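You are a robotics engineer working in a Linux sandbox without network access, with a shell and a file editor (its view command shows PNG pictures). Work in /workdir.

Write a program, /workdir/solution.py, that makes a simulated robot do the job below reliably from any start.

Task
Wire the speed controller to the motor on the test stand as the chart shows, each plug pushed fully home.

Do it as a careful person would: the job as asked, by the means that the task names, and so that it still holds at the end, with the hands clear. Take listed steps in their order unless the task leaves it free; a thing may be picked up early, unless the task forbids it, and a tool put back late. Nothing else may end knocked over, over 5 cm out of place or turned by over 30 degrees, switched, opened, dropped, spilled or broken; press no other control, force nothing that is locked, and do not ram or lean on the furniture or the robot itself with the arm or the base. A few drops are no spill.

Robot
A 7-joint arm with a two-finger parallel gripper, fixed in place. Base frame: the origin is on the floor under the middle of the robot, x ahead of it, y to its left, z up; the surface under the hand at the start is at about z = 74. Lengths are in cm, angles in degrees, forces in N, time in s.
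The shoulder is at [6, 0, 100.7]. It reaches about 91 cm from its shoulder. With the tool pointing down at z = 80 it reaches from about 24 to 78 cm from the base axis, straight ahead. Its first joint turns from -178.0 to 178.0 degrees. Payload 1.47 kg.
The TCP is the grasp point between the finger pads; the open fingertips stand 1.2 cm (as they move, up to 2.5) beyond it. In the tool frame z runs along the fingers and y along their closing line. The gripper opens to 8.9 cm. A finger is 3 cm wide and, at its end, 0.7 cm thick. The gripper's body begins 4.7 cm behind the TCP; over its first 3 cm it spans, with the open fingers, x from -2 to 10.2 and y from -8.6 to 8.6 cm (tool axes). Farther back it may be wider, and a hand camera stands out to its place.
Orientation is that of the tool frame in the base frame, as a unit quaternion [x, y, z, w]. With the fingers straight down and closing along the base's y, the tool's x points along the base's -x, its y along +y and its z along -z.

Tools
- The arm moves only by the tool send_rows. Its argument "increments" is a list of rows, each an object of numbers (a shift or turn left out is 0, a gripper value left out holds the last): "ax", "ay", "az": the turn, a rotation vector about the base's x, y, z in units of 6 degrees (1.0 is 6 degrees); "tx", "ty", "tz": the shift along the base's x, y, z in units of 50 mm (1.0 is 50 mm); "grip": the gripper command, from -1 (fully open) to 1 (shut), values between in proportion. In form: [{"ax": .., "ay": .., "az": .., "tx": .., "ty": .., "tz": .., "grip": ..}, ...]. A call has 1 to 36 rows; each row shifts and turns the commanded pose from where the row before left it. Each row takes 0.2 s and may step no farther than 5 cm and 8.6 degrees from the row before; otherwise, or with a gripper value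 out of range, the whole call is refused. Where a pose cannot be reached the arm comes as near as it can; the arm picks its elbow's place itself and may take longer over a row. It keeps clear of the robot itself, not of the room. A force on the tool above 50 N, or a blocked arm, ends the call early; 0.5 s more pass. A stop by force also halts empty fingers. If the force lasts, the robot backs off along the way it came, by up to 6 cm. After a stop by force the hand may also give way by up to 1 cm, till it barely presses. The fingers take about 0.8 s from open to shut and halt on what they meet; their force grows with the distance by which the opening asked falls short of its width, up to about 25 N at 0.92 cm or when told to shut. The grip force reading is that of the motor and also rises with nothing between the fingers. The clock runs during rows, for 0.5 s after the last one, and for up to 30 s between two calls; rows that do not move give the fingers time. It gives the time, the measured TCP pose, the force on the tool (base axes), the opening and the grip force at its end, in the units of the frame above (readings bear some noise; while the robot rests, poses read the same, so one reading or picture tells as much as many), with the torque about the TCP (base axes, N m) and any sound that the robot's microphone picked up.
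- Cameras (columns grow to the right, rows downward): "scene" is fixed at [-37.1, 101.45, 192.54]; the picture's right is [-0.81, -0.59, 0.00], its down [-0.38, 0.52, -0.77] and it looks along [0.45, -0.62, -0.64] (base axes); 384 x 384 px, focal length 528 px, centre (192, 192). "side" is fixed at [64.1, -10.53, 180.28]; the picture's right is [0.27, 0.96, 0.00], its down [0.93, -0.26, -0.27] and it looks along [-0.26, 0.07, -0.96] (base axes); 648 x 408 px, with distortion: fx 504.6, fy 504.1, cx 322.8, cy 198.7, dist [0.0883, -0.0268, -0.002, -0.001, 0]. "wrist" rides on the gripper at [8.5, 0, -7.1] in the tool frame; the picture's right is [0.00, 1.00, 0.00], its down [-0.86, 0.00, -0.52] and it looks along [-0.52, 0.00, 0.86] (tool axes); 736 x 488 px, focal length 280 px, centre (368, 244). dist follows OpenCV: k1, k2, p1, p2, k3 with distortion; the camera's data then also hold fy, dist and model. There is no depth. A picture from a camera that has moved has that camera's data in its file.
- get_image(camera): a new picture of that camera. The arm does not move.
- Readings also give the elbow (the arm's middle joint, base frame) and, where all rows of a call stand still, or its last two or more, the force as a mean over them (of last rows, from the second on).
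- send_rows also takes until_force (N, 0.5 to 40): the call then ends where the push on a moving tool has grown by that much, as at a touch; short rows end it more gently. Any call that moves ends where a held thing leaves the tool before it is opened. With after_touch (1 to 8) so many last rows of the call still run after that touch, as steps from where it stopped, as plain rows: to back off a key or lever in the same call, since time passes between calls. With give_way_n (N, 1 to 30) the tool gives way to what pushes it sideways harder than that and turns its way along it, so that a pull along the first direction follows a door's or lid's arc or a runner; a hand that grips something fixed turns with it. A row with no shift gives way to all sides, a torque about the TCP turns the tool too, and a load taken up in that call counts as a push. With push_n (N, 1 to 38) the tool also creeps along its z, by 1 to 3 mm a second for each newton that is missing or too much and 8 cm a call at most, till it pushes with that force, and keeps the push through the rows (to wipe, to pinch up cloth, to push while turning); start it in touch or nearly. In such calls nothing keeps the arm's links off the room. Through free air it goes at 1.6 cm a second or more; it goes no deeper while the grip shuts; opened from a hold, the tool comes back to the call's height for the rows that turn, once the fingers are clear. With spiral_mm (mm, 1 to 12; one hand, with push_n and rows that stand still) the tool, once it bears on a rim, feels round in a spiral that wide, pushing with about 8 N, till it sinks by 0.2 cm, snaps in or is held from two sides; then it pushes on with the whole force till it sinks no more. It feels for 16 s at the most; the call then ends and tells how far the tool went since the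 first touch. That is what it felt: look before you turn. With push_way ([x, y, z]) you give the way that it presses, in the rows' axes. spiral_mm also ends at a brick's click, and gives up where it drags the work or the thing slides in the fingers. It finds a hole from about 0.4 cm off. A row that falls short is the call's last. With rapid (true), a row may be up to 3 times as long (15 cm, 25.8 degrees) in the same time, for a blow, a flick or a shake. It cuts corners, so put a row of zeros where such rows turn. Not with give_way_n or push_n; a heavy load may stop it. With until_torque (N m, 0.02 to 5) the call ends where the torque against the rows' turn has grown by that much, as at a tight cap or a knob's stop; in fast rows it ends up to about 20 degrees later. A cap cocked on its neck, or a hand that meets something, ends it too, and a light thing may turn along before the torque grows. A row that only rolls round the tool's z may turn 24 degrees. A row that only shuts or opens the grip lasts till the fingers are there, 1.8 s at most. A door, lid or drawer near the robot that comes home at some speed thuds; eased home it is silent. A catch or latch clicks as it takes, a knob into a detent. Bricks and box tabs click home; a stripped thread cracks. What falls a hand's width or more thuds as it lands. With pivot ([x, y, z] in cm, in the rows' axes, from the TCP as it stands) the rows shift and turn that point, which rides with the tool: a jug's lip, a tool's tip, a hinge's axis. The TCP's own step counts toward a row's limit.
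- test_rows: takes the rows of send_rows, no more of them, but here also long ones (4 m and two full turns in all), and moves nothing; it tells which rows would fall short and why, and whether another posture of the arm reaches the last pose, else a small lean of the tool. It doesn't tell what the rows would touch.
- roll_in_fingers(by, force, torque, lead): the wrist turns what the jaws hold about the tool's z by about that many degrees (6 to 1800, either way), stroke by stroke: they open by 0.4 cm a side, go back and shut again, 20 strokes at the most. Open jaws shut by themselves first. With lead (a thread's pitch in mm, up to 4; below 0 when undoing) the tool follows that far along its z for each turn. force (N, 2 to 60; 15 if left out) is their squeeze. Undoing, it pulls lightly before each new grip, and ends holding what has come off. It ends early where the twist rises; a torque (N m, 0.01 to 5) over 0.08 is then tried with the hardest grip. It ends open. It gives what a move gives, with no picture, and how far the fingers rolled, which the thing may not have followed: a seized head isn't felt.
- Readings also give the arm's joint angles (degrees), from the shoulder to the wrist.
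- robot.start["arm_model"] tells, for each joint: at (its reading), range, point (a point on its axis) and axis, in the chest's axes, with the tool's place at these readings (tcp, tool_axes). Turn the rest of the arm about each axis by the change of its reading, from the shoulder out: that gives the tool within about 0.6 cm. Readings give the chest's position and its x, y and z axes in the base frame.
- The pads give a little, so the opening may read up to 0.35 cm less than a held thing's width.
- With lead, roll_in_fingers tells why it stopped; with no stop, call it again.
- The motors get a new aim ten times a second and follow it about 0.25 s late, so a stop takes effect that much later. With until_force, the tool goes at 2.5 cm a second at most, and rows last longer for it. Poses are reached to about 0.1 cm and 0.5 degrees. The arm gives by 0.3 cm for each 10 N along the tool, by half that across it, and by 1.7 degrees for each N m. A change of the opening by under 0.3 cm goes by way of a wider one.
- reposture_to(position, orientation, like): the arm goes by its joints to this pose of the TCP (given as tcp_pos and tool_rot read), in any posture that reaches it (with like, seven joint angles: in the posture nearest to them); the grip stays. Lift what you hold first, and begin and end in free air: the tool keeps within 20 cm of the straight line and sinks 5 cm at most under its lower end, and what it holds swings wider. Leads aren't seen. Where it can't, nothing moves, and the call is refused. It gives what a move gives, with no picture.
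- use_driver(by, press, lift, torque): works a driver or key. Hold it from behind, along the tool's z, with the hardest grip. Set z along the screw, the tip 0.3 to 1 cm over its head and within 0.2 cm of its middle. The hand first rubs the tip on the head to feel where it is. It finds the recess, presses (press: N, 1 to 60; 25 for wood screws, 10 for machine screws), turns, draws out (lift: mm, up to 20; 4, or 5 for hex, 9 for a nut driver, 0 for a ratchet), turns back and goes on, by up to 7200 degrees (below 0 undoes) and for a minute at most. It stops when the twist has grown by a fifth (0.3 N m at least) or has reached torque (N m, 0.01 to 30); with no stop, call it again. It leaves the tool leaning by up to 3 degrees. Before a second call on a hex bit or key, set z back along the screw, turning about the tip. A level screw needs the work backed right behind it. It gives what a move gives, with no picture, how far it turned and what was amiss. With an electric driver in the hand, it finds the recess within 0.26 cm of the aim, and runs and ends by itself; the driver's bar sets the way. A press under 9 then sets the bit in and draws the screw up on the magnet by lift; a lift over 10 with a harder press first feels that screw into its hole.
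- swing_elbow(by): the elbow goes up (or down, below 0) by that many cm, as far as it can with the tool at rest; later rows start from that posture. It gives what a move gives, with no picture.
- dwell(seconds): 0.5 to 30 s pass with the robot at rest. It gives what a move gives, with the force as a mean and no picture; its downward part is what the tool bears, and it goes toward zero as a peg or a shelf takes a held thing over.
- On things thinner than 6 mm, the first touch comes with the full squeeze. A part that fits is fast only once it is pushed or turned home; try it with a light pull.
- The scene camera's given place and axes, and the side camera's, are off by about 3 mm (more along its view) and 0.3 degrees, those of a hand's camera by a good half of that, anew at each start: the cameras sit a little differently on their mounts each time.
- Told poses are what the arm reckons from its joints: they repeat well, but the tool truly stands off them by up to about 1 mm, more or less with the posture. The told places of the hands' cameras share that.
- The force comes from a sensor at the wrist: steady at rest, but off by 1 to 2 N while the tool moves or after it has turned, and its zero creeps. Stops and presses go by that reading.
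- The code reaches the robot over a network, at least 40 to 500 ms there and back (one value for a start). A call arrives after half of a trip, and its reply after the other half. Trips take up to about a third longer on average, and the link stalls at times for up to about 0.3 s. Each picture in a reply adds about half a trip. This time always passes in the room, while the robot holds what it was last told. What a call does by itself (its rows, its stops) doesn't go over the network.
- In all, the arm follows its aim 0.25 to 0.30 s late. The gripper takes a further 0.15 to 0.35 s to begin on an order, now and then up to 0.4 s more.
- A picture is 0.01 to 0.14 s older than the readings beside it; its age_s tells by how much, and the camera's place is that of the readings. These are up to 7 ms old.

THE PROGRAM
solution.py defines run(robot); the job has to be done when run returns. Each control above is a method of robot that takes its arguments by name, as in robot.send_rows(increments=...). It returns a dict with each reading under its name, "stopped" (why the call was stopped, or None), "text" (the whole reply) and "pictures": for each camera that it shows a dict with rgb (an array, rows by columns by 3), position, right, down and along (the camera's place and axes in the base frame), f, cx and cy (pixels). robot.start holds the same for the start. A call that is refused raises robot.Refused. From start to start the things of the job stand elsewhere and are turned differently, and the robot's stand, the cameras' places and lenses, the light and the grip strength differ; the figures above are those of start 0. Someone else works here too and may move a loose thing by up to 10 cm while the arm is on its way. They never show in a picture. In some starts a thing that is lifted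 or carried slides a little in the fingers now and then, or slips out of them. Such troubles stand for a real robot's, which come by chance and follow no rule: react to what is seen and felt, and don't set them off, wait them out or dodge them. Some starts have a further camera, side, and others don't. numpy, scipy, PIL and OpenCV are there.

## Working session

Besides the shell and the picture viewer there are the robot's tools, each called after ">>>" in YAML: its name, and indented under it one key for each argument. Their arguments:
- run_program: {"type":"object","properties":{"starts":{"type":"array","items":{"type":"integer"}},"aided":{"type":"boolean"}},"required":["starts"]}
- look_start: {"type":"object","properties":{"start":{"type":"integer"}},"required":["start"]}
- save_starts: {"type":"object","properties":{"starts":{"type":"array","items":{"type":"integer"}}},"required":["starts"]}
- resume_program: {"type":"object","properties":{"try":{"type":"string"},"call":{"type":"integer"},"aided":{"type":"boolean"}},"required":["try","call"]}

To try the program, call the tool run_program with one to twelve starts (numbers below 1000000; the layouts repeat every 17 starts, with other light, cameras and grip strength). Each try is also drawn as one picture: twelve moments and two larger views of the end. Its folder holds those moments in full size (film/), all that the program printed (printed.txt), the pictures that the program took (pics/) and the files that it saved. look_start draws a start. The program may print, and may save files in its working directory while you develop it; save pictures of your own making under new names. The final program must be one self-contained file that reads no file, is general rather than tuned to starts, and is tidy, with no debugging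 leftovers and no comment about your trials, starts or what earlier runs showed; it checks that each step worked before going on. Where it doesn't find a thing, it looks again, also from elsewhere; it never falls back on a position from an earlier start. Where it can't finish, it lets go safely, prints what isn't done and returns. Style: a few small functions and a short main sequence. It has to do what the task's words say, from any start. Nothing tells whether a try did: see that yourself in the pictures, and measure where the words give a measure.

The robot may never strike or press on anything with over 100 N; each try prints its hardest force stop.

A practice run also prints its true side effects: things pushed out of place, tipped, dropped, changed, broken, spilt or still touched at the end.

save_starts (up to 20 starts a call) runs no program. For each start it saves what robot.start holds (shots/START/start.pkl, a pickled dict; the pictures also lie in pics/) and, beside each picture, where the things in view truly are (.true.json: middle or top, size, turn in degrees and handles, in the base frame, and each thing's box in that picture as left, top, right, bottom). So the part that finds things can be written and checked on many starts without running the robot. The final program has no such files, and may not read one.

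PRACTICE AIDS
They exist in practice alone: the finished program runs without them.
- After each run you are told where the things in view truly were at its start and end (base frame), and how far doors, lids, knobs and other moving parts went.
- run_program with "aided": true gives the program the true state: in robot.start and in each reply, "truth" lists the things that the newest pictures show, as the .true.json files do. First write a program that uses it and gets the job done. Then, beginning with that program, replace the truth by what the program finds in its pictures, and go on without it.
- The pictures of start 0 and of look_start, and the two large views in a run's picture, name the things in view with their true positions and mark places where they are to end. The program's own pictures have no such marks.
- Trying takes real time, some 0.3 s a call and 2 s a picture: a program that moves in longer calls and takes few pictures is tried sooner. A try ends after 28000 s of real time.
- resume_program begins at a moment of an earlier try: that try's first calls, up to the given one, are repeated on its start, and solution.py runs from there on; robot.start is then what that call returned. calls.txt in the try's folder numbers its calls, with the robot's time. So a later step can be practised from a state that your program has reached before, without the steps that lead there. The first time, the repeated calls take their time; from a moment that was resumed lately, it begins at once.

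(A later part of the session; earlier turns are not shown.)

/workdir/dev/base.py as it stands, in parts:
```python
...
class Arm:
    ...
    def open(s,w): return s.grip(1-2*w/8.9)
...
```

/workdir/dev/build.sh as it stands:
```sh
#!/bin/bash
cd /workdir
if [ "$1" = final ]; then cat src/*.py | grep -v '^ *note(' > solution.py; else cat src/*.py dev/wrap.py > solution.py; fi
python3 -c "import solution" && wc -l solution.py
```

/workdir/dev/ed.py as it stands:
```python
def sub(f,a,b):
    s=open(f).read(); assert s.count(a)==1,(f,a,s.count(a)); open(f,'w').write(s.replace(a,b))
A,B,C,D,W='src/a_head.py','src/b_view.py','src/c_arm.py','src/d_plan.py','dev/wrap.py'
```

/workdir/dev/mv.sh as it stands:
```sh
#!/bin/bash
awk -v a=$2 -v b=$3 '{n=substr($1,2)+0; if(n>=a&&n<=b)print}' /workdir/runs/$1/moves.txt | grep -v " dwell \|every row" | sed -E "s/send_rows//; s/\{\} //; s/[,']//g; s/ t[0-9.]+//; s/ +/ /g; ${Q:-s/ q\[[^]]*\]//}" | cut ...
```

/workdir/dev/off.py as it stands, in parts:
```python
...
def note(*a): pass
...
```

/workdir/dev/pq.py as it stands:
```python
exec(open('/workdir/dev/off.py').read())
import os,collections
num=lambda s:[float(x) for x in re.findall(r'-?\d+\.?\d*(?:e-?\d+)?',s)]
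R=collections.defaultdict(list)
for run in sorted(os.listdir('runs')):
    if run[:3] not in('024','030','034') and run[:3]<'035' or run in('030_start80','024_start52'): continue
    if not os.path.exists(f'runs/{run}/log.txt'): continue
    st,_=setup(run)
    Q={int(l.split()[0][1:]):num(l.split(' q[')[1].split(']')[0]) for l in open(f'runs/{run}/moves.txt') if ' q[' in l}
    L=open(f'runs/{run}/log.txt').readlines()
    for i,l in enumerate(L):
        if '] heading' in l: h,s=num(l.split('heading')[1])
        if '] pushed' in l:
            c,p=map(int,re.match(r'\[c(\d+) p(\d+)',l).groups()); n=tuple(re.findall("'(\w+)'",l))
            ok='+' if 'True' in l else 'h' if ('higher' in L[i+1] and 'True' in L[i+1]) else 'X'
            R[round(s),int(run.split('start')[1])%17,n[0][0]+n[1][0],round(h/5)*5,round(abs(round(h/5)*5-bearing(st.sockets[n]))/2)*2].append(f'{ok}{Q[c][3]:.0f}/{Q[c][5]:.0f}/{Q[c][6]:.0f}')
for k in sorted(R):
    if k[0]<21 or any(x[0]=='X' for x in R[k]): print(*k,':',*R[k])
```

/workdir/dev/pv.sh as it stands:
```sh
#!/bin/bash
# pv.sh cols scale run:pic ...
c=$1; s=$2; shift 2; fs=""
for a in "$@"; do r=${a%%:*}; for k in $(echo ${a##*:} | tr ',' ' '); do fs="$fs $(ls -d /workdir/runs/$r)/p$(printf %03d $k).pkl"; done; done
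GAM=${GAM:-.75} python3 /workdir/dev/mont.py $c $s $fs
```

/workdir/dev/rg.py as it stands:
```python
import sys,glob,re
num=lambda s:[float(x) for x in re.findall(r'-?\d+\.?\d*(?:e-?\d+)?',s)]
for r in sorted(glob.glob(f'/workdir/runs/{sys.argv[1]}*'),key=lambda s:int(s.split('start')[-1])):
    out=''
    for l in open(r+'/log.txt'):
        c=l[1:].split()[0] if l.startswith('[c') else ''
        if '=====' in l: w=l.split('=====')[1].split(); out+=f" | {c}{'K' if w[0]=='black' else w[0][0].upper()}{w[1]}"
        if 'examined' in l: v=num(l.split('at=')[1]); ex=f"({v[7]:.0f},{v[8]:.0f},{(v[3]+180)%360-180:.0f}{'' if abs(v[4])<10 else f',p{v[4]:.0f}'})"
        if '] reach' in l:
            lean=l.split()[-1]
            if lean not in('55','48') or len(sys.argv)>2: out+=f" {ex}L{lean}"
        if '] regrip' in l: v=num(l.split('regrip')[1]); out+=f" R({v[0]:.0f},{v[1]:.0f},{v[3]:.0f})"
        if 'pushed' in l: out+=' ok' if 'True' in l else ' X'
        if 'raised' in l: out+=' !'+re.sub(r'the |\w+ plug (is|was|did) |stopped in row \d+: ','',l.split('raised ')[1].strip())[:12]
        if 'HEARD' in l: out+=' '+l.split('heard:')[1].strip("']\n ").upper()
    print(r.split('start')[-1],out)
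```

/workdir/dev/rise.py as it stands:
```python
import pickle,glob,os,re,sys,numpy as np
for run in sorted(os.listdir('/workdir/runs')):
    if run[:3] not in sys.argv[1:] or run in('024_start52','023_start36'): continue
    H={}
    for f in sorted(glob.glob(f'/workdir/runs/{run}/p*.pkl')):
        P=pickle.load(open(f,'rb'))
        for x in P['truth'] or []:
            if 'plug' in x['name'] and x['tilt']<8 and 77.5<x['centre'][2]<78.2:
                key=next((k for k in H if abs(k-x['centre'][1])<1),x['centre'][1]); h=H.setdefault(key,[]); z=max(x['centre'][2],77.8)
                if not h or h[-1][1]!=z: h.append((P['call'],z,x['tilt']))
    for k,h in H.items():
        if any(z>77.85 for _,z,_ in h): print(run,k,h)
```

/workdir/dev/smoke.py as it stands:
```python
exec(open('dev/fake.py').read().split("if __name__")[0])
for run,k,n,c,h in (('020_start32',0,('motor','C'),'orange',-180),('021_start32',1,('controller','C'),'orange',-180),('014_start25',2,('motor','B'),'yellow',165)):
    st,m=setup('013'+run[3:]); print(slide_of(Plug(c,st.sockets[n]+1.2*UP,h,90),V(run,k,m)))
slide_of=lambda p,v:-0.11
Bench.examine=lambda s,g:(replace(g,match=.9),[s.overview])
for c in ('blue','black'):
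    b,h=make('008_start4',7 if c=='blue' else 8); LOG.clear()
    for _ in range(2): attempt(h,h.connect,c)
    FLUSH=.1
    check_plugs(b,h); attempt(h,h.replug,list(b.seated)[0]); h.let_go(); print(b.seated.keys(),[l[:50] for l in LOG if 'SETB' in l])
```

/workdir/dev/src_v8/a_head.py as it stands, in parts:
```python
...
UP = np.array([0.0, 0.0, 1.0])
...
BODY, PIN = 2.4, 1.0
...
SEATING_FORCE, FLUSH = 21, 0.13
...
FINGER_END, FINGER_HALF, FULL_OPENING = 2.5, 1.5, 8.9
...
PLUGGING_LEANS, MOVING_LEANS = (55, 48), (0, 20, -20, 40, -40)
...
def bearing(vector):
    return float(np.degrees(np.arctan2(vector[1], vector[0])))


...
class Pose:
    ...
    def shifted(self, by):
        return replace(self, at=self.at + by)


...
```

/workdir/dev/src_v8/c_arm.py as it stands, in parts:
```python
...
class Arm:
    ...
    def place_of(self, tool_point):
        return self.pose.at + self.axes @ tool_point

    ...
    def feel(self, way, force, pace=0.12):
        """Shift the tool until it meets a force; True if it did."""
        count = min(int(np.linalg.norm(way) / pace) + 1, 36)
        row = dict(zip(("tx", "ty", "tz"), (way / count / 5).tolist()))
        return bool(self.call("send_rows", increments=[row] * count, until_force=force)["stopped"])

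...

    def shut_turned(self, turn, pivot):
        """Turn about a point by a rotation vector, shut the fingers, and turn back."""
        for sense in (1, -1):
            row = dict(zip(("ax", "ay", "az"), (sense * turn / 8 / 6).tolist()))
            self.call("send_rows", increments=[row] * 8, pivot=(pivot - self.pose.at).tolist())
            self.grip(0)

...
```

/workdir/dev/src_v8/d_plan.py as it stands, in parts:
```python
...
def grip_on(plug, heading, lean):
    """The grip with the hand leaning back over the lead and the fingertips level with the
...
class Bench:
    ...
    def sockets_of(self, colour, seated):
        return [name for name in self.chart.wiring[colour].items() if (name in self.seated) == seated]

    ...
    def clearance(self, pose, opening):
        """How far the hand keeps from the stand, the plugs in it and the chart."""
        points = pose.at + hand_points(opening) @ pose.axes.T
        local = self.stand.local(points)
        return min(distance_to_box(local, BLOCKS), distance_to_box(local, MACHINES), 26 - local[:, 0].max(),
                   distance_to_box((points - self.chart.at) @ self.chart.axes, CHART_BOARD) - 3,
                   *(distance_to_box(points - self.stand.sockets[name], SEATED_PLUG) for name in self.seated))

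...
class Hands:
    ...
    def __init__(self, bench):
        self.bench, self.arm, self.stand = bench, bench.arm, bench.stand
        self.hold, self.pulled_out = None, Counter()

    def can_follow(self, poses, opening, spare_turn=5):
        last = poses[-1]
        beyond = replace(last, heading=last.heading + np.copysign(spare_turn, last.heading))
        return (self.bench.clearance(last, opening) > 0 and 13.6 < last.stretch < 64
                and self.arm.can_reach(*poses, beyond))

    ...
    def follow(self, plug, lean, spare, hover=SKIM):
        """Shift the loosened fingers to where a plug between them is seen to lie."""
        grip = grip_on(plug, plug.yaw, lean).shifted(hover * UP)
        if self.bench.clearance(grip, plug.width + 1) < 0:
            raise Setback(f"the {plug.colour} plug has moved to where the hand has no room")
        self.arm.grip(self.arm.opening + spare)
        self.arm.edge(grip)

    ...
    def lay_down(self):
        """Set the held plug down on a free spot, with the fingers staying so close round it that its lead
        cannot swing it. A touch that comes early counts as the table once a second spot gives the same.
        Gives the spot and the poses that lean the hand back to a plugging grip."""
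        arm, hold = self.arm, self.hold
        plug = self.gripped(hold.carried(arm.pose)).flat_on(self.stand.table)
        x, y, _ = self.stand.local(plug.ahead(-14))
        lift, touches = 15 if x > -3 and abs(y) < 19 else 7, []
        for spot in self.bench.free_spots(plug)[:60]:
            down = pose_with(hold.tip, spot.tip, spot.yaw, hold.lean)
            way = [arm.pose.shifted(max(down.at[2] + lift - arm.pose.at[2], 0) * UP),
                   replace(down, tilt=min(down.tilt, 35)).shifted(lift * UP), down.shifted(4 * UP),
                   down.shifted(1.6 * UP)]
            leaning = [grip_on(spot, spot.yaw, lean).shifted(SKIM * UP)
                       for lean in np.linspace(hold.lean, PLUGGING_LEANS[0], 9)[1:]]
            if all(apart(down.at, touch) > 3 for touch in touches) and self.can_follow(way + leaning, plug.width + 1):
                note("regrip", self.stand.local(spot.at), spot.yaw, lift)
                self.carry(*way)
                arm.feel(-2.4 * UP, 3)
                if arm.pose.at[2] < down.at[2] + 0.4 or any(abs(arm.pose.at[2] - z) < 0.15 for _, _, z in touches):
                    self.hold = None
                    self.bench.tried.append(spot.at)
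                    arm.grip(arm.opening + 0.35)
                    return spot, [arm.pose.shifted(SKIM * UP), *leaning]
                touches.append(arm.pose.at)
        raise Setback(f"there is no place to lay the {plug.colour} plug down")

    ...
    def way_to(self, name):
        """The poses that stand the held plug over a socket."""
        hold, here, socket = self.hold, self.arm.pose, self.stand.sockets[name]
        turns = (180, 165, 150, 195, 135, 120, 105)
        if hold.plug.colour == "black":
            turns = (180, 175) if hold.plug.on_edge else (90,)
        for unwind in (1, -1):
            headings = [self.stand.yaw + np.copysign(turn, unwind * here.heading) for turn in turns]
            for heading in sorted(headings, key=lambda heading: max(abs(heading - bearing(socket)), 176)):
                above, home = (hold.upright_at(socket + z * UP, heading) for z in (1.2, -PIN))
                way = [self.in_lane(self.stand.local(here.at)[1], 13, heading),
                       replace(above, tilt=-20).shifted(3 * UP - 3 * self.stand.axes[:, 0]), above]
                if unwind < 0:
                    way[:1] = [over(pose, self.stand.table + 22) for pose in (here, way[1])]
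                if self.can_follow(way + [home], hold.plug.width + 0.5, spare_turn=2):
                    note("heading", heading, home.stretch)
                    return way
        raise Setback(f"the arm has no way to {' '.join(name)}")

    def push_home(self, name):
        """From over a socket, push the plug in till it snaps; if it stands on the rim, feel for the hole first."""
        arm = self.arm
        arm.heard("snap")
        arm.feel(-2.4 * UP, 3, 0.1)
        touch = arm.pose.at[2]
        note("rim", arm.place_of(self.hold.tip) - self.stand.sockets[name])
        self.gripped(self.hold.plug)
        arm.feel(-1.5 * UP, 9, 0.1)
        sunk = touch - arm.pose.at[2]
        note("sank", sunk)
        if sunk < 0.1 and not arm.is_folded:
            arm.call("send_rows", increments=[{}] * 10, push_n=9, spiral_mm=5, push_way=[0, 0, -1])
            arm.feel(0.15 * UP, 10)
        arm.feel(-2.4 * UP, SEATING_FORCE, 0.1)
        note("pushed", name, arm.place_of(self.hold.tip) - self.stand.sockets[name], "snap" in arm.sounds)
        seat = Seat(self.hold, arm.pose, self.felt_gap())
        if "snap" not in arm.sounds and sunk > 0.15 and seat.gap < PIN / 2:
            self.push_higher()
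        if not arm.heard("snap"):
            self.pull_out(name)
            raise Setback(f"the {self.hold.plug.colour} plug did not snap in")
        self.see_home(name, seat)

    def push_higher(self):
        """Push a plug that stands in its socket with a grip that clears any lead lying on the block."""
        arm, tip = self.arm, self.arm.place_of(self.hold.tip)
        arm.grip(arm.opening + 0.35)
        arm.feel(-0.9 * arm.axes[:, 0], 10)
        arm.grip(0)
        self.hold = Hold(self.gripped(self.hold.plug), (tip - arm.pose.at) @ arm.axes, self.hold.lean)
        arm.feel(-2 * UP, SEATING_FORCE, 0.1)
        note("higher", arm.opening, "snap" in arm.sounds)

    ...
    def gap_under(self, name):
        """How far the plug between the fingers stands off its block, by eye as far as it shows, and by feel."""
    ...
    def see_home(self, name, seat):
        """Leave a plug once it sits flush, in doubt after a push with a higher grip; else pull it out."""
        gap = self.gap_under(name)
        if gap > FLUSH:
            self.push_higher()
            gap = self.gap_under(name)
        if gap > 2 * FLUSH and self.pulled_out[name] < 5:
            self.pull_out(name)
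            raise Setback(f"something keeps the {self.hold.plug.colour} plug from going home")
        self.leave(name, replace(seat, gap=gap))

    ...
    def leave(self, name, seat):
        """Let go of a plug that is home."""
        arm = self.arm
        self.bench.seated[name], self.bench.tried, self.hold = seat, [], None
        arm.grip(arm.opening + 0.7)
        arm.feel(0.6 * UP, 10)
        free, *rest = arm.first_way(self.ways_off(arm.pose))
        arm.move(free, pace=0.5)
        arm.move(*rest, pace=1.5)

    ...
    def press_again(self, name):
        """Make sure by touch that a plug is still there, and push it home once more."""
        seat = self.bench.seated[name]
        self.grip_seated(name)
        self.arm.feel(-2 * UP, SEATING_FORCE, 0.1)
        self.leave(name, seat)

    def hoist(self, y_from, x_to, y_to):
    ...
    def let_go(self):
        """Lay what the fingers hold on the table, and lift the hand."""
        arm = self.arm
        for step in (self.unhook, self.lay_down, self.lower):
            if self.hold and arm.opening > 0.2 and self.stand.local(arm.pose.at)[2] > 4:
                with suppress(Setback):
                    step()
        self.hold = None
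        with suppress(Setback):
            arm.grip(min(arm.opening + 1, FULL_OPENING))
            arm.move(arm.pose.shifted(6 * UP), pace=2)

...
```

```bash
cd /workdir && python3 - <<'E'
exec(open('dev/ed.py').read())
sub(D,'''        """The poses that stand the held plug over a socket."""
''','''        """The poses that stand the held plug over a socket. A folded arm with its wrist wound up cannot push,
        so the hand then turns the other way round, if that does not twist the lead or a push has failed twice."""
''')
sub(D,'''        for unwind in (1, -1):
''','''        may_twist = not self.bench.sockets_of(hold.plug.colour, seated=True) or self.pulled_out[name] % 3 == 2
        for unwind, must_be_easy in ((1, may_twist), (-1, False), (1, False)):
''')
sub(D,'''                if self.can_follow(way + [home], hold.plug.width + 0.5, spare_turn=2):
                    note("heading", heading, home.stretch)
''','''                is_easy = abs(heading - bearing(socket)) < 176 or home.stretch > 20
                if (is_easy or not must_be_easy) and self.can_follow(way + [home], hold.plug.width + 0.5, spare_turn=2):
                    note("heading", heading, home.stretch, "UNWIND" * (unwind < 0))
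''')
sub(D,'''        grip = grip_on(plug, plug.yaw, lean).shifted(hover * UP)
        if self.bench.clearance(grip, plug.width + 1) < 0:
            raise Setback''','''        grips = (grip_on(plug, plug.yaw, each).shifted(hover * UP) for each in (lean, min(PLUGGING_LEANS)))
        grip = next((grip for grip in grips if self.bench.clearance(grip, plug.width + 1) > 0), None)
        if grip is None:
            raise Setback''')
sub(D,'''        arm, tip = self.arm, self.arm.place_of(self.hold.tip)
        arm.grip(arm.opening + 0.35)
        arm.feel(''','''        arm, tip = self.arm, self.arm.place_of(self.hold.tip)
        arm.feel(''')
sub(D,'''"""Push a plug that stands in its socket with a grip that clears any lead lying on the block."""''',
'''"""Push a plug that stands between the loosened fingers with a grip that clears any lead lying on the block."""''')
sub(D,'''seat.gap < PIN / 2:
''','''seat.gap < PIN / 2:
            arm.loosen()
''')
sub(D,'''        gap = self.gap_under(name)
        if gap > FLUSH:
            self.push_higher()
            gap = self.gap_under(name)
        if gap > 2 * FLUSH and self.pulled_out[name] < 5:
''','''        self.arm.loosen()
        gap = self.gap_under(name)
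        if gap > FLUSH:
            self.push_higher()
            gap = self.gap_under(name)
        if gap > np.interp(self.gaps_seen[name], (0, 2), (1.5 * FLUSH, 2 * FLUSH)) and self.gaps_seen[name] < 4:
            self.gaps_seen[name] += 1
''')
sub(D,"self.hold, self.pulled_out = None, Counter()","self.hold, self.pulled_out, self.gaps_seen = None, Counter(), Counter()")
sub(D,'''                    arm.grip(arm.opening + 0.35)
''','''                    arm.loosen()
''')
sub(D,"        arm.grip(arm.opening + 0.7)\n","        arm.loosen(self.hold_width + 0.7 - arm.opening)\n")
sub(D,"        arm.loosen(self.hold_width + 0.7 - arm.opening)\n","        arm.loosen()\n")
sub(D,'''        self.arm.feel(-2 * UP, SEATING_FORCE, 0.1)
        self.leave(name, seat)''','''        self.arm.feel(-2 * UP, SEATING_FORCE, 0.1)
        self.arm.loosen()
        self.leave(name, seat)''')
sub(D,'''"""Let go of a plug that is home."""''','''"""Take the loosened fingers away from a plug that is home."""''')
sub(D,"        self.arm.grip(self.arm.opening + spare)\n","        self.arm.loosen(spare)\n")
sub(D,"            arm.grip(min(arm.opening + 1, FULL_OPENING))\n","            arm.loosen(1)\n")
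sub(C,'''    def shut_turned(''','''    def loosen(self, by=0.35):
        self.grip(min(self.opening + by, FULL_OPENING))

    def shut_turned(''')
E
sed -i "s/h,s=num(l.split('heading')\[1\])/h,s=num(l.split('heading')[1])[:2]/" dev/pq.py
python3 - <<'E'
s=open('/workdir/dev/rg.py').read()
s=s.replace("        if 'raised' in l:","        if 'UNWIND' in l: out+=' UNW'\n        if '] higher' in l: out+=' hi'\n        if 'raised' in l and 'found no way' not in l:")
open('/workdir/dev/rg.py','w').write(s)
E
python3 dev/smoke.py; cp -r src dev/src_v9; dev/build.sh; grep -h "gripper_force\|w1\." runs/035_start262/moves.txt | sed -n 1,3p | cut -c1-100
```

```text
-0.44999999999999973
-0.22499999999999964
-0.09999999999999964
dict_keys([('controller', 'A'), ('motor', 'A')]) []
dict_keys([('controller', 'sensor'), ('motor', 'sensor')]) []
1534 solution.py
c52 send_rows 2 {} t88.2 [43.39, 6.43, 77.18] F[-0.2, 0.2, -0.2] w1.78 q[2, 40, 6, 99, 0, 89, -174] 
c53 send_rows 2 {} t89.8 [43.39, 6.43, 77.18] F[-0.1, 0.0, 0.0] w1.78 q[2, 40, 6, 99, 0, 89, -174]  
c54 send_rows 7 {'until_force': 10} t92.1 [43.46, 6.42, 77.1] F[-0.3, -0.4, 0.8] w1.78 q[2, 40, 6, 9
```

>>> run_program:
  starts: [307,324,291,297,276,281,283,285,287,288,295,308]
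  aided: true

```text
start 307: the program ran to its end; ended at 950 s after 457 calls; force stops 0; side effects: none; picture: runs/036_start307/film.png
truly, at the start (base frame, cm): motor lead middle [43.3, -17.8, 76.9]; bullet plug middle [32.3, -17.3, 74.5], turned -81.0 degrees; bullet plug middle [33.0, -21.5, 74.6], turned -81.0 degrees; motor lead middle [50.7, 34.0, 74.3]; bullet plug middle [41.7, 41.8, 74.5], turned -121.0 degrees; bullet plug middle [39.6, 38.2, 74.5], turned -121.0 degrees; motor lead middle [47.0, -35.8, 74.3]; bullet plug middle [35.1, -35.7, 74.5], turned -80.0 degrees; bullet plug middle [35.8, -39.8, 74.5], turned -80.0 degrees; sensor lead middle [53.7, 18.9, 74.3]; sensor plug middle [43.9, 25.7, 74.5], turned -114.0 degrees; sensor plug middle [42.2, 21.9, 74.5], turned -114.0 degrees; wiring chart middle [65.0, -11.3, 87.3], turned -89.0 degrees
truly, at the end (base frame, cm): motor lead middle [41.7, 0.1, 84.7]; bullet plug middle [41.1, -12.3, 77.7], turned -90.0 degrees; bullet plug middle [41.1, 12.0, 77.8], turned -60.0 degrees; motor lead middle [40.0, -1.0, 80.8]; bullet plug middle [41.1, -15.6, 77.8], turned 165.0 degrees; bullet plug middle [41.1, 8.7, 77.8], turned -90.0 degrees; motor lead middle [40.5, -8.9, 80.4]; bullet plug middle [41.1, -18.9, 77.7], turned -90.0 degrees; bullet plug middle [41.1, 5.3, 77.8], turned 13.0 degrees; sensor lead middle [40.1, -8.4, 81.9]; sensor plug middle [41.2, -9.0, 77.8], turned 180.0 degrees; sensor plug middle [41.0, 1.9, 77.9], turned 180.0 degrees; wiring chart middle [65.0, -11.3, 87.3], turned -89.0 degrees
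pics 71 setbacks 0

start 324: the program ran to its end; ended at 995 s after 434 calls; force stops 0; side effects: none; picture: runs/036_start324/film.png
truly, at the start (base frame, cm): motor lead middle [43.3, -17.8, 76.9]; bullet plug middle [32.3, -17.3, 74.5], turned -81.0 degrees; bullet plug middle [33.0, -21.5, 74.6], turned -81.0 degrees; motor lead middle [50.7, 34.0, 74.3]; bullet plug middle [41.7, 41.8, 74.5], turned -121.0 degrees; bullet plug middle [39.6, 38.2, 74.5], turned -121.0 degrees; motor lead middle [47.0, -35.8, 74.3]; bullet plug middle [35.1, -35.7, 74.5], turned -80.0 degrees; bullet plug middle [35.8, -39.8, 74.5], turned -80.0 degrees; sensor lead middle [53.7, 18.9, 74.3]; sensor plug middle [43.9, 25.7, 74.5], turned -114.0 degrees; sensor plug middle [42.2, 21.9, 74.5], turned -114.0 degrees; wiring chart middle [65.0, -11.3, 87.3], turned -89.0 degrees
truly, at the end (base frame, cm): motor lead middle [41.1, -3.4, 80.9]; bullet plug middle [41.1, -12.3, 77.7], turned -90.0 degrees; bullet plug middle [41.1, 11.9, 77.7], turned -60.0 degrees; motor lead middle [39.6, -1.3, 80.7]; bullet plug middle [41.1, -15.7, 77.8], turned 166.0 degrees; bullet plug middle [41.1, 8.7, 77.8], turned -90.0 degrees; motor lead middle [38.7, -9.1, 80.6]; bullet plug middle [41.1, -18.9, 77.8], turned -92.0 degrees; bullet plug middle [41.1, 5.3, 77.8], turned 14.0 degrees; sensor lead middle [37.0, -5.5, 87.2]; sensor plug middle [41.1, -9.0, 77.8], turned 179.0 degrees; sensor plug middle [41.1, 2.0, 77.8], turned 180.0 degrees; wiring chart middle [65.0, -11.3, 87.3], turned -89.0 degrees
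pics 69 setbacks 0

start 291: the program ran to its end; ended at 988 s after 467 calls; force stops 0; side effects: none; picture: runs/036_start291/film.png
truly, at the start (base frame, cm): motor lead middle [42.1, -23.5, 74.4]; bullet plug middle [33.1, -18.1, 74.5], turned -61.0 degrees; bullet plug middle [35.2, -21.8, 74.5], turned -61.0 degrees; motor lead middle [43.1, 18.9, 74.5]; bullet plug middle [32.3, 23.7, 74.5], turned -104.0 degrees; bullet plug middle [31.3, 19.6, 74.5], turned -104.0 degrees; motor lead middle [52.3, -42.8, 74.3]; bullet plug middle [40.6, -40.6, 74.5], turned -90.0 degrees; bullet plug middle [40.5, -44.8, 74.5], turned -90.0 degrees; sensor lead middle [55.3, 33.7, 74.3]; sensor plug middle [44.1, 29.6, 74.5], turned -59.0 degrees; sensor plug middle [46.2, 25.9, 74.5], turned -59.0 degrees
truly, at the end (base frame, cm): motor lead middle [44.6, -2.4, 80.2]; bullet plug middle [46.2, 11.9, 77.8], turned -91.0 degrees; bullet plug middle [46.2, -12.3, 77.8], turned -91.0 degrees; motor lead middle [44.8, -1.1, 81.4]; bullet plug middle [46.0, -15.7, 78.0], turned 165.0 degrees; bullet plug middle [46.2, 8.6, 77.8], turned -90.0 degrees; motor lead middle [45.9, -8.8, 80.3]; bullet plug middle [46.1, -19.0, 77.8], turned -90.0 degrees; bullet plug middle [46.1, 5.3, 77.8], turned 15.0 degrees; sensor lead middle [43.6, -7.8, 78.8]; sensor plug middle [46.1, -9.1, 78.0], turned -180.0 degrees; sensor plug middle [46.1, 2.0, 77.8], turned 180.0 degrees; wiring chart middle [75.1, -9.9, 87.3], turned -104.0 degrees
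pics 71 setbacks 1

start 297: the program ran to its end; ended at 2527 s after 1270 calls; force stops 1, the hardest at 62 N; side effects: none; picture: runs/036_start297/film.png
truly, at the start (base frame, cm): motor lead middle [54.1, -30.3, 74.3]; bullet plug middle [42.5, -27.2, 74.5], turned -95.0 degrees; bullet plug middle [42.2, -31.4, 74.5], turned -95.0 degrees; motor lead middle [54.0, 37.6, 74.3]; bullet plug middle [44.7, 45.1, 74.5], turned -119.0 degrees; bullet plug middle [42.7, 41.4, 74.5], turned -119.0 degrees; motor lead middle [43.3, -37.7, 74.3]; bullet plug middle [32.5, -32.7, 74.5], turned -105.0 degrees; bullet plug middle [31.4, -36.7, 74.5], turned -105.0 degrees; sensor lead middle [41.3, 30.5, 74.3]; sensor plug middle [29.3, 30.3, 74.5], turned -79.0 degrees; sensor plug middle [30.2, 26.2, 74.5], turned -79.0 degrees
truly, at the end (base frame, cm): motor lead middle [45.5, 2.4, 81.2]; bullet plug middle [46.1, -7.3, 77.7], turned -90.0 degrees; bullet plug middle [46.1, 16.9, 77.7], turned 28.0 degrees; motor lead middle [45.7, 0.1, 81.4]; bullet plug middle [46.1, 13.6, 77.7], turned -105.0 degrees; bullet plug middle [46.1, -10.7, 77.8], turned 14.0 degrees; motor lead middle [44.9, -3.6, 81.4]; bullet plug middle [46.1, -13.9, 77.8], turned -95.0 degrees; bullet plug middle [46.1, 10.3, 77.7], turned 14.0 degrees; sensor lead middle [43.1, 0.1, 79.5]; sensor plug middle [46.2, -4.1, 77.8], turned -179.0 degrees; sensor plug middle [46.1, 7.0, 77.8], turned -1.0 degrees; wiring chart middle [73.8, -8.6, 87.3], turned -89.0 degrees
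pics 209 setbacks 4

start 276: the program ran to its end; ended at 963 s after 414 calls; force stops 0; side effects: none; picture: runs/036_start276/film.png
truly, at the start (base frame, cm): motor lead middle [44.1, -42.4, 74.6]; bullet plug middle [38.4, -32.5, 74.5], turned -97.0 degrees; bullet plug middle [37.9, -36.7, 74.6], turned -97.0 degrees; motor lead middle [45.0, 24.9, 74.3]; bullet plug middle [33.1, 25.5, 74.5], turned -83.0 degrees; bullet plug middle [33.6, 21.3, 74.5], turned -83.0 degrees; motor lead middle [44.6, -44.8, 74.3]; bullet plug middle [33.4, -48.8, 74.5], turned -60.0 degrees; bullet plug middle [35.4, -52.5, 74.5], turned -60.0 degrees; sensor lead middle [57.4, 5.8, 74.3]; sensor plug middle [45.9, 9.0, 74.5], turned -96.0 degrees; sensor plug middle [45.5, 4.9, 74.5], turned -96.0 degrees; wiring chart middle [76.4, -18.3, 87.3], turned -94.0 degrees
truly, at the end (base frame, cm): motor lead middle [43.6, -16.1, 79.5]; bullet plug middle [46.1, -27.3, 77.8], turned -91.0 degrees; bullet plug middle [46.1, -3.1, 77.8], turned -75.0 degrees; motor lead middle [44.6, -16.0, 81.6]; bullet plug middle [46.2, -30.6, 77.8], turned 164.0 degrees; bullet plug middle [46.1, -6.4, 77.7], turned -105.0 degrees; motor lead middle [44.3, -23.9, 81.0]; bullet plug middle [46.1, -34.0, 77.8], turned -90.0 degrees; bullet plug middle [46.1, -9.7, 77.8], turned 0.0 degrees; sensor lead middle [40.8, -18.7, 78.9]; sensor plug middle [46.1, -24.1, 77.8], turned 179.0 degrees; sensor plug middle [46.1, -13.0, 77.8], turned -180.0 degrees; wiring chart middle [76.4, -18.3, 87.3], turned -94.0 degrees
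pics 65 setbacks 0

start 281: the program ran to its end; ended at 796 s after 402 calls; force stops 0; side effects: none; picture: runs/036_start281/film.png
truly, at the start (base frame, cm): motor lead middle [52.2, -38.7, 74.3]; bullet plug middle [43.2, -30.7, 74.5], turned -120.0 degrees; bullet plug middle [41.0, -34.5, 74.5], turned -125.0 degrees; motor lead middle [56.5, 42.0, 74.3]; bullet plug middle [45.1, 38.4, 74.5], turned -62.0 degrees; bullet plug middle [47.0, 34.7, 74.5], turned -62.0 degrees; motor lead middle [56.8, -48.4, 74.3]; bullet plug middle [45.3, -45.2, 74.5], turned -96.0 degrees; bullet plug middle [44.9, -48.8, 74.5], turned -95.0 degrees; sensor lead middle [39.8, 29.5, 74.3]; sensor plug middle [28.0, 27.0, 74.5], turned -64.0 degrees; sensor plug middle [29.9, 23.2, 74.5], turned -64.0 degrees; wiring chart middle [75.3, -3.4, 87.3], turned -103.0 degrees
truly, at the end (base frame, cm): motor lead middle [47.3, -3.0, 81.9]; bullet plug middle [46.1, -12.3, 77.7], turned -90.0 degrees; bullet plug middle [46.1, 11.9, 77.7], turned 30.0 degrees; motor lead middle [44.4, -1.4, 81.3]; bullet plug middle [46.1, -15.7, 77.7], turned 166.0 degrees; bullet plug middle [46.1, 8.6, 77.7], turned -90.0 degrees; motor lead middle [46.4, -6.7, 84.9]; bullet plug middle [46.1, -18.9, 77.7], turned -90.0 degrees; bullet plug middle [46.1, 5.3, 77.8], turned 16.0 degrees; sensor lead middle [41.7, -5.6, 79.5]; sensor plug middle [46.1, -9.0, 77.8], turned 180.0 degrees; sensor plug middle [46.1, 2.0, 77.8], turned -1.0 degrees; wiring chart middle [75.3, -3.4, 87.3], turned -103.0 degrees
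pics 64 setbacks 0

start 283: the program ran to its end; ended at 861 s after 430 calls; force stops 0; side effects: none; picture: runs/036_start283/film.png
truly, at the start (base frame, cm): motor lead middle [61.6, -47.2, 74.3]; bullet plug middle [50.4, -43.1, 74.5], turned -100.0 degrees; bullet plug middle [49.7, -47.3, 74.6], turned -100.0 degrees; motor lead middle [51.9, 22.6, 74.3]; bullet plug middle [41.7, 28.8, 74.5], turned -111.0 degrees; bullet plug middle [40.2, 24.9, 74.5], turned -111.0 degrees; motor lead middle [46.1, -48.7, 74.3]; bullet plug middle [34.3, -50.7, 74.5], turned -70.0 degrees; bullet plug middle [35.8, -54.6, 74.5], turned -70.0 degrees; sensor lead middle [44.5, 5.8, 74.3]; sensor plug middle [35.1, 5.1, 74.5], turned -110.0 degrees; sensor plug middle [33.7, 1.2, 74.5], turned -110.0 degrees
truly, at the end (base frame, cm): motor lead middle [52.1, -13.5, 81.2]; bullet plug middle [51.1, -22.4, 77.7], turned -90.0 degrees; bullet plug middle [51.1, 1.9, 77.7], turned 15.0 degrees; motor lead middle [51.0, -10.8, 81.0]; bullet plug middle [51.1, -25.7, 77.8], turned 167.0 degrees; bullet plug middle [51.1, -1.4, 77.8], turned -105.0 degrees; motor lead middle [50.7, -18.7, 80.4]; bullet plug middle [51.1, -29.0, 77.8], turned -90.0 degrees; bullet plug middle [51.1, -4.6, 77.8], turned 15.0 degrees; sensor lead middle [57.6, -16.1, 81.6]; sensor plug middle [51.1, -19.1, 77.8], turned -179.0 degrees; sensor plug middle [51.2, -8.0, 77.8], turned 180.0 degrees; wiring chart middle [80.4, -16.1, 87.3], turned -91.0 degrees
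pics 67 setbacks 0

start 285: the program ran to its end; ended at 948 s after 392 calls; force stops 0; side effects: none; picture: runs/036_start285/film.png
truly, at the start (base frame, cm): motor lead middle [51.2, -20.2, 74.3]; bullet plug middle [40.3, -16.3, 74.5], turned -62.0 degrees; bullet plug middle [42.3, -20.1, 74.5], turned -62.0 degrees; motor lead middle [47.7, 33.5, 74.3]; bullet plug middle [36.8, 34.2, 74.5], turned -102.0 degrees; bullet plug middle [36.0, 30.1, 74.5], turned -102.0 degrees; motor lead middle [64.3, -40.6, 74.3]; bullet plug middle [52.6, -38.3, 74.5], turned -91.0 degrees; bullet plug middle [52.5, -42.5, 74.5], turned -91.0 degrees; sensor lead middle [57.6, 24.6, 74.3]; sensor plug middle [47.8, 30.7, 74.5], turned -121.0 degrees; sensor plug middle [45.7, 27.1, 74.5], turned -121.0 degrees
truly, at the end (base frame, cm): motor lead middle [49.6, 4.2, 80.1]; bullet plug middle [51.1, -7.3, 77.7], turned -90.0 degrees; bullet plug middle [51.1, 16.9, 77.7], turned -59.0 degrees; motor lead middle [49.2, 3.1, 79.8]; bullet plug middle [51.1, -10.7, 77.7], turned 165.0 degrees; bullet plug middle [51.1, 13.7, 77.7], turned -90.0 degrees; motor lead middle [51.0, -1.7, 84.9]; bullet plug middle [51.1, -13.9, 77.7], turned -90.0 degrees; bullet plug middle [51.1, 10.3, 77.8], turned 15.0 degrees; sensor lead middle [54.5, -0.1, 87.9]; sensor plug middle [51.1, -4.0, 77.8], turned 180.0 degrees; sensor plug middle [51.1, 7.0, 77.8], turned 179.0 degrees; wiring chart middle [80.6, 1.2, 87.3], turned -93.0 degrees
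pics 63 setbacks 0

start 287: the program ran to its end; ended at 1305 s after 677 calls; force stops 0; side effects: none; picture: runs/036_start287/film.png
truly, at the start (base frame, cm): motor lead middle [58.0, -42.4, 74.3]; bullet plug middle [47.7, -36.4, 74.5], turned -87.0 degrees; bullet plug middle [48.0, -40.6, 74.5], turned -87.0 degrees; motor lead middle [55.3, 21.5, 74.3]; bullet plug middle [43.4, 22.4, 74.5], turned -84.0 degrees; bullet plug middle [43.8, 18.3, 74.5], turned -84.0 degrees; motor lead middle [52.1, -58.9, 74.3]; bullet plug middle [40.6, -55.4, 74.5], turned -97.0 degrees; bullet plug middle [40.1, -59.6, 74.5], turned -97.0 degrees; sensor lead middle [65.5, 16.1, 74.3]; sensor plug middle [53.6, 14.9, 74.5], turned -74.0 degrees; sensor plug middle [54.8, 10.9, 74.5], turned -74.0 degrees
truly, at the end (base frame, cm): motor lead middle [55.0, -15.7, 79.3]; bullet plug middle [56.1, -27.3, 77.8], turned -91.0 degrees; bullet plug middle [56.1, -3.1, 77.8], turned 15.0 degrees; motor lead middle [55.8, -15.7, 81.0]; bullet plug middle [56.1, -30.7, 77.8], turned 166.0 degrees; bullet plug middle [56.1, -6.4, 77.8], turned -105.0 degrees; motor lead middle [54.1, -24.0, 80.9]; bullet plug middle [56.1, -33.9, 77.8], turned -92.0 degrees; bullet plug middle [56.1, -9.7, 77.8], turned 0.0 degrees; sensor lead middle [53.3, -21.2, 78.3]; sensor plug middle [56.1, -24.1, 77.8], turned -180.0 degrees; sensor plug middle [56.1, -13.0, 77.8], turned -1.0 degrees; wiring chart middle [83.4, -15.9, 87.3], turned -94.0 degrees
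pics 99 setbacks 7

start 288: the program ran to its end; ended at 823 s after 384 calls; force stops 0; side effects: none; picture: runs/036_start288/film.png
truly, at the start (base frame, cm): motor lead middle [52.5, -23.6, 74.3]; bullet plug middle [41.3, -20.6, 74.5], turned -57.0 degrees; bullet plug middle [43.6, -24.1, 74.5], turned -57.0 degrees; motor lead middle [61.6, 35.5, 74.3]; bullet plug middle [51.2, 41.2, 74.5], turned -109.0 degrees; bullet plug middle [49.8, 37.3, 74.5], turned -109.0 degrees; motor lead middle [49.0, -34.4, 74.3]; bullet plug middle [38.3, -39.7, 74.5], turned -54.0 degrees; bullet plug middle [40.7, -43.1, 74.5], turned -54.0 degrees; sensor lead middle [69.0, 28.8, 74.3]; sensor plug middle [57.1, 28.5, 74.5], turned -78.0 degrees; sensor plug middle [58.0, 24.4, 74.5], turned -77.0 degrees
truly, at the end (base frame, cm): motor lead middle [54.3, -1.4, 79.9]; bullet plug middle [56.1, -12.3, 77.8], turned -90.0 degrees; bullet plug middle [56.1, 11.9, 77.8], turned -60.0 degrees; motor lead middle [54.4, -1.3, 81.5]; bullet plug middle [56.2, -15.7, 77.8], turned -179.0 degrees; bullet plug middle [56.2, 8.6, 77.8], turned -90.0 degrees; motor lead middle [54.6, -8.9, 80.9]; bullet plug middle [56.1, -19.0, 77.8], turned -90.0 degrees; bullet plug middle [56.1, 5.3, 77.8], turned 15.0 degrees; sensor lead middle [51.1, -6.1, 78.3]; sensor plug middle [56.1, -9.1, 77.8], turned 179.0 degrees; sensor plug middle [56.1, 2.0, 77.8], turned -180.0 degrees; wiring chart middle [82.7, -6.4, 87.3], turned -97.0 degrees
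pics 61 setbacks 0

start 295: the program ran to its end; ended at 812 s after 411 calls; force stops 0; side effects: none; picture: runs/036_start295/film.png
truly, at the start (base frame, cm): motor lead middle [41.2, -27.7, 74.4]; bullet plug middle [31.7, -22.5, 74.5], turned -61.0 degrees; bullet plug middle [33.8, -26.2, 74.5], turned -61.0 degrees; motor lead middle [41.8, 30.8, 74.3]; bullet plug middle [30.2, 33.6, 74.5], turned -94.0 degrees; bullet plug middle [29.9, 29.5, 74.5], turned -94.0 degrees; motor lead middle [56.9, -41.2, 74.3]; bullet plug middle [45.5, -44.8, 74.5], turned -62.0 degrees; bullet plug middle [47.4, -48.6, 74.5], turned -62.0 degrees; sensor lead middle [42.5, 15.6, 74.3]; sensor plug middle [31.3, 11.7, 74.5], turned -61.0 degrees; sensor plug middle [33.3, 8.0, 74.5], turned -61.0 degrees
truly, at the end (base frame, cm): motor lead middle [44.2, -6.5, 80.3]; bullet plug middle [46.1, -17.3, 77.7], turned -89.0 degrees; bullet plug middle [46.1, 6.9, 77.7], turned -75.0 degrees; motor lead middle [44.4, -6.3, 81.3]; bullet plug middle [46.1, -20.6, 77.7], turned 165.0 degrees; bullet plug middle [46.1, 3.6, 77.7], turned -90.0 degrees; motor lead middle [46.5, -11.8, 85.0]; bullet plug middle [46.1, -23.9, 77.7], turned -90.0 degrees; bullet plug middle [46.1, 0.3, 77.7], turned 15.0 degrees; sensor lead middle [40.5, -9.6, 78.6]; sensor plug middle [46.1, -14.0, 77.8], turned 180.0 degrees; sensor plug middle [46.1, -3.0, 77.8], turned -179.0 degrees; wiring chart middle [73.7, -10.2, 87.3], turned -77.0 degrees
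pics 63 setbacks 0

start 308: the program ran to its end; ended at 827 s after 400 calls; force stops 0; side effects: none; picture: runs/036_start308/film.png
truly, at the start (base frame, cm): motor lead middle [42.1, -23.5, 74.4]; bullet plug middle [33.1, -18.1, 74.5], turned -61.0 degrees; bullet plug middle [35.2, -21.8, 74.5], turned -61.0 degrees; motor lead middle [43.1, 18.9, 74.5]; bullet plug middle [32.3, 23.7, 74.5], turned -104.0 degrees; bullet plug middle [31.3, 19.6, 74.5], turned -104.0 degrees; motor lead middle [52.3, -42.8, 74.3]; bullet plug middle [40.6, -40.6, 74.5], turned -90.0 degrees; bullet plug middle [40.5, -44.8, 74.5], turned -90.0 degrees; sensor lead middle [55.3, 33.7, 74.3]; sensor plug middle [44.1, 29.6, 74.5], turned -59.0 degrees; sensor plug middle [46.2, 25.9, 74.5], turned -59.0 degrees; wiring chart middle [75.1, -9.9, 87.3], turned -104.0 degrees
truly, at the end (base frame, cm): motor lead middle [44.6, -1.0, 79.4]; bullet plug middle [46.1, -12.3, 77.8], turned -91.0 degrees; bullet plug middle [46.1, 11.9, 77.8], turned -60.0 degrees; motor lead middle [45.1, -0.9, 80.9]; bullet plug middle [46.1, -15.7, 77.7], turned 165.0 degrees; bullet plug middle [46.1, 8.6, 77.7], turned -90.0 degrees; motor lead middle [44.1, -9.0, 80.8]; bullet plug middle [46.1, -18.9, 77.8], turned -92.0 degrees; bullet plug middle [46.1, 5.3, 77.8], turned 15.0 degrees; sensor lead middle [42.8, -7.6, 78.1]; sensor plug middle [46.1, -9.1, 77.8], turned -179.0 degrees; sensor plug middle [46.1, 2.0, 77.8], turned 179.0 degrees; wiring chart middle [75.1, -9.9, 87.3], turned -104.0 degrees
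pics 63 setbacks 0
```

```bash
cd /workdir; python3 dev/rise.py 036; python3 dev/rg.py 036 | grep '!\| X\|UNW' | cut -c1-900; grep "gap\|pushed\|higher" runs/036_start291/log.txt | cut -c1-100 | sed "s/[(),']//g" | tr '\n' ';'; grep -h "passed its limit" runs/036_start297/moves.txt | cut -c1-160
```

```text
036_start283 -25.7 [(413, 77.9, 2), (418, 77.8, 4)]
036_start291 -9.1 [(68, 77.8, 1), (189, 78.0, 6)]
036_start291 -15.7 [(439, 78.0, 5)]
036_start297 -10.7 [(1080, 77.9, 2), (1136, 77.8, 2)]
287  | c34K2 (-2,34,-164)L0 R(-8,34,165) ok | c82K1 ok | c141B2 (-8,-18,-179)L0 R(-16,-18,-150) X !not snap in R(-16,-14,-150) | c192B2 !arm has no w | c228B2 !arm has no w | c256B2 !arm has no w | c287B2 (-16,-14,-143,p22)L0 !arm has no w | c313B2 (-14,-22,-140)L0 !arm has no w | c339B2 (2,-19,21)L0 | c383B2 ok | c427B1 ok | c466O2 (-15,-37,173)L0 R(-14,-32,-150) !not in finge | c498O2 ok | c542O1 ok | c584Y2 ok | c627Y1 ok
291  | c32K2 ok | c73K1 (-6,6,81)L0 R(-14,8,105) ok | c120B2 (-13,-15,-154)L0 R(-16,-12,-150) X hi !not snap in R(-16,-8,-135) R(-16,-4,-150) | c180B2 ok | c229B1 ok | c274O2 ok | c317O1 ok | c360Y2 ok | c402Y1 ok hi
297  | c34K2 ok | c76K1 ok | c122B2 (-3,-29,175)L0 R(-10,-28,-180) ok | c171B1 ok | c215O2 ok | c259O1 ok | c303Y2 ok | c346Y1 X !not snap in R(-16,20,120) | c390Y1 !arm fell sho POP ok | c474Y1 POP ok | c566Y1 POP ok | c655Y1 POP ok | c700Y1 POP ok | c782Y1 POP R(-16,2,150) !yellow lead  | c875Y2 (-8,-11,39,p-53)L-20 | c950Y2 (-5,-9,41,p-52)L0 | c1041Y2 ok | c1085Y1 POP ok | c1141Y1 (-1,-18,33,p34)L40 !fingers came | c1164Y1 (-2,-19,-131,p58)L20 R(-16,-20,-120) !yellow lead  | c1192Y1 ok
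[c65 p13 t137] pushed motor sensor [ 0.02  0.01 -1.19] True;[c68 p14 t140] gap motor sensor -0.10 -0.17 0.0;[c112 p20 t230] pushed controller sensor [-0.05  0.11 -1.13] True;[c115 p21 t232] gap controller sensor -0.05 -0.15 0.0;[c164 p28 t339] pushed motor A [ 0.37  0.05 -0.86] False;[c168 p28 t348] higher 1.08 False;[c221 p33 t503] pushed motor A [ 0.09  0.01 -0.95] True;[c224 p34 t505] gap motor A 0.04 0.03 0.05;[c266 p39 t595] pushed controller A [ 0.22  0.02 -1.11] True;[c269 p40 t597] gap controller A 0 -0.12 0.05;[c309 p45 t683] pushed motor C [ 0.22 -0.   -1.19] True;[c312 p46 t685] gap motor C 0 -0.26 0.05;[c352 p51 t773] pushed controller C [ 0.36  0.09 -1.19] True;[c355 p52 t776] gap controller C 0 -0.18 0.0;[c394 p57 t856] pushed controller B [ 0.15  0.06 -1.22] True;[c397 p58 t858] gap controller B 0.02 -0.26 0.0;[c436 p63 t944] pushed motor B [ 0.23 -0.06 -1.12] True;[c439 p64 t947] gap motor B 0.17 -0.12 0.0;[c442 p64 t954] higher 1.12 False;[c444 p65 t955] gap motor B 0.17 -0.13 0.73;c112 send_rows 10 {'push_n': 9, 'spiral_mm': 5, 'push_way': [0, 0, -1]} t222.0 [44.3, 7.01, 79.89] F[-13.4, -2.0, 20.6] w0.99 q[86, 3, -76, 151, -160, 11, -9] [
```

```bash
cd /workdir && python3 - <<'E'
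import pickle,glob
last=None
for f in sorted(glob.glob('runs/036_start291/p*.pkl')):
    P=pickle.load(open(f,'rb'))
    t=[(x['centre'],x['tilt']) for x in P['truth'] if 'plug' in x['name'] and x['centre'][2]>77.5 and x['tilt']<10 and (abs(x['centre'][1]+9.1)<.5 or abs(x['centre'][1]+15.7)<.5)]
    if t and t!=last: print(f[-8:-4],P['call'],t); last=t
E
W=110 dev/mv.sh 036_start291 158 182; grep "^c11[0-4] " runs/036_start297/moves.txt | cut -c1-330; CROP=200,150,540,400 GAM=.6 dev/pv.sh 4 1 036_start291:34,64,65,66,67,68,69,70
```

```text
p014 68 [([46.1, -9.1, 77.8], 1)]
p029 189 [([46.0, -9.1, 78.0], 6)]
p034 224 [([46.0, -9.1, 78.0], 5)]
p039 257 [([46.0, -9.1, 78.0], 4)]
p064 439 [([46.0, -15.7, 78.0], 5), ([46.0, -9.1, 78.0], 4)]
p065 444 [([46.0, -15.7, 78.0], 4), ([46.0, -9.1, 78.0], 3)]
p066 453 [([46.0, -15.7, 78.0], 4), ([46.1, -9.1, 78.0], 3)]
c159 11 [43.9 -12.47 82.54] F[-0.7 0.8 0.3] w1.08 
c161 1 [43.84 -12.38 82.59] F[-0.2 0.7 0.1] w1.08 
c162 24 {until_force: 3} [43.83 -12.34 81.27] F[-0.1 0.8 0.4] w1.08 stopped in row 17: the force on the tool c
c163 16 {until_force: 9} [43.86 -12.37 80.88] F[0.6 0.7 0.9] w1.12 stopped in row 9: the force on the tool cha
c164 24 {until_force: 21} [44.12 -12.32 80.5] F[-1.6 2.0 1.2] w1.08 stopped in row 14: the force on the tool c
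c165 2 [44.21 -12.42 80.5] F[-0.3 0.2 0.1] w1.41 
c166 8 {until_force: 10} [44.89 -12.37 81.0] F[-1.1 0.6 -1.8] w1.41 
c167 2 [44.93 -12.34 81.03] F[-0.9 1.1 -0.2] w1.08 
c168 21 {until_force: 21} [45.18 -12.32 80.81] F[1.5 1.3 0.3] w1.08 stopped in row 14: the force on the tool c
c169 12 [44.9 -12.29 83.01] F[-0.9 1.3 -3.2] w1.08 
c171 5 {until_force: 8} [40.55 -12.31 94.3] F[-0.1 -0.1 0.0] w1.08 
c173 16 {until_force: 8} [31.93 -9.55 77.83] F[0.2 -0.7 0.2] w1.08 
c174 21 {until_force: 3} [32.01 -9.49 76.7] F[0.5 0.3 0.7] w1.08 stopped in row 12: the force on the tool chan
c176 14 {until_force: 8} [32.38 -6.14 77.78] F[-0.2 -0.3 -0.1] w1.08 
c177 21 {until_force: 3} [32.4 -6.12 76.7] F[0.2 -0.1 0.4] w1.08 stopped in row 12: the force on the tool chan
c178 2 [32.41 -6.13 76.7] F[0.2 -0.3 0.8] w1.41 
c179 2 [32.41 -6.13 76.7] F[0.1 -0.5 0.3] w2.4 
c180 4 [32.35 -6.13 82.7] F[0.0 -0.4 -0.1] w2.4 
c182 9 [32.36 -6.1 102.17] F[0.1 0.2 0.0] w2.4 
c110 send_rows 24 {'until_force': 3} t202.4 [43.95, 6.9, 81.35] F[0.3, -0.2, 0.5] w0.99 q[75, -8, -73, 153, -128, 10, -54]  stopped in row 17: the force on the tool changed by as much as was asked; the commanded pose now lies on the row's line, as far along as the tool got
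c111 send_rows 16 {'until_force': 9} t203.7 [43.99, 6.93, 81.34] F[-0.2, -0.5, 2.1] w0.99 q[76, -8, -73, 153, -128, 10, -53]  stopped in row 4: the force on the tool changed by as much as was asked; the commanded pose now lies on the row's line, as far along as the tool got
c112 send_rows 10 {'push_n': 9, 'spiral_mm': 5, 'push_way': [0, 0, -1]} t222.0 [44.3, 7.01, 79.89] F[-13.4, -2.0, 20.6] w0.99 q[86, 3, -76, 151, -160, 11, -9] ['heard: snap'] stopped in row 10: the force on the tool passed its limit at 62 N (the readings are from after the stop); the commanded pose is now the measured one
c113 send_rows 2 {'until_force': 10} t223.0 [44.3, 7.01, 79.91] F[-0.8, -0.7, -2.9] w0.99 q[87, 2, -77, 151, -159, 11, -11]  
c114 send_rows 24 {'until_force': 21} t224.3 [44.31, 7.01, 79.91] F[-3.3, -1.1, 2.0] w0.99 q[83, 2, -73, 151, -159, 12, -12]  stopped in row 4: the force on the tool changed by as much as was asked; the commanded pose now lies on the row's line, as far along as the tool got
```

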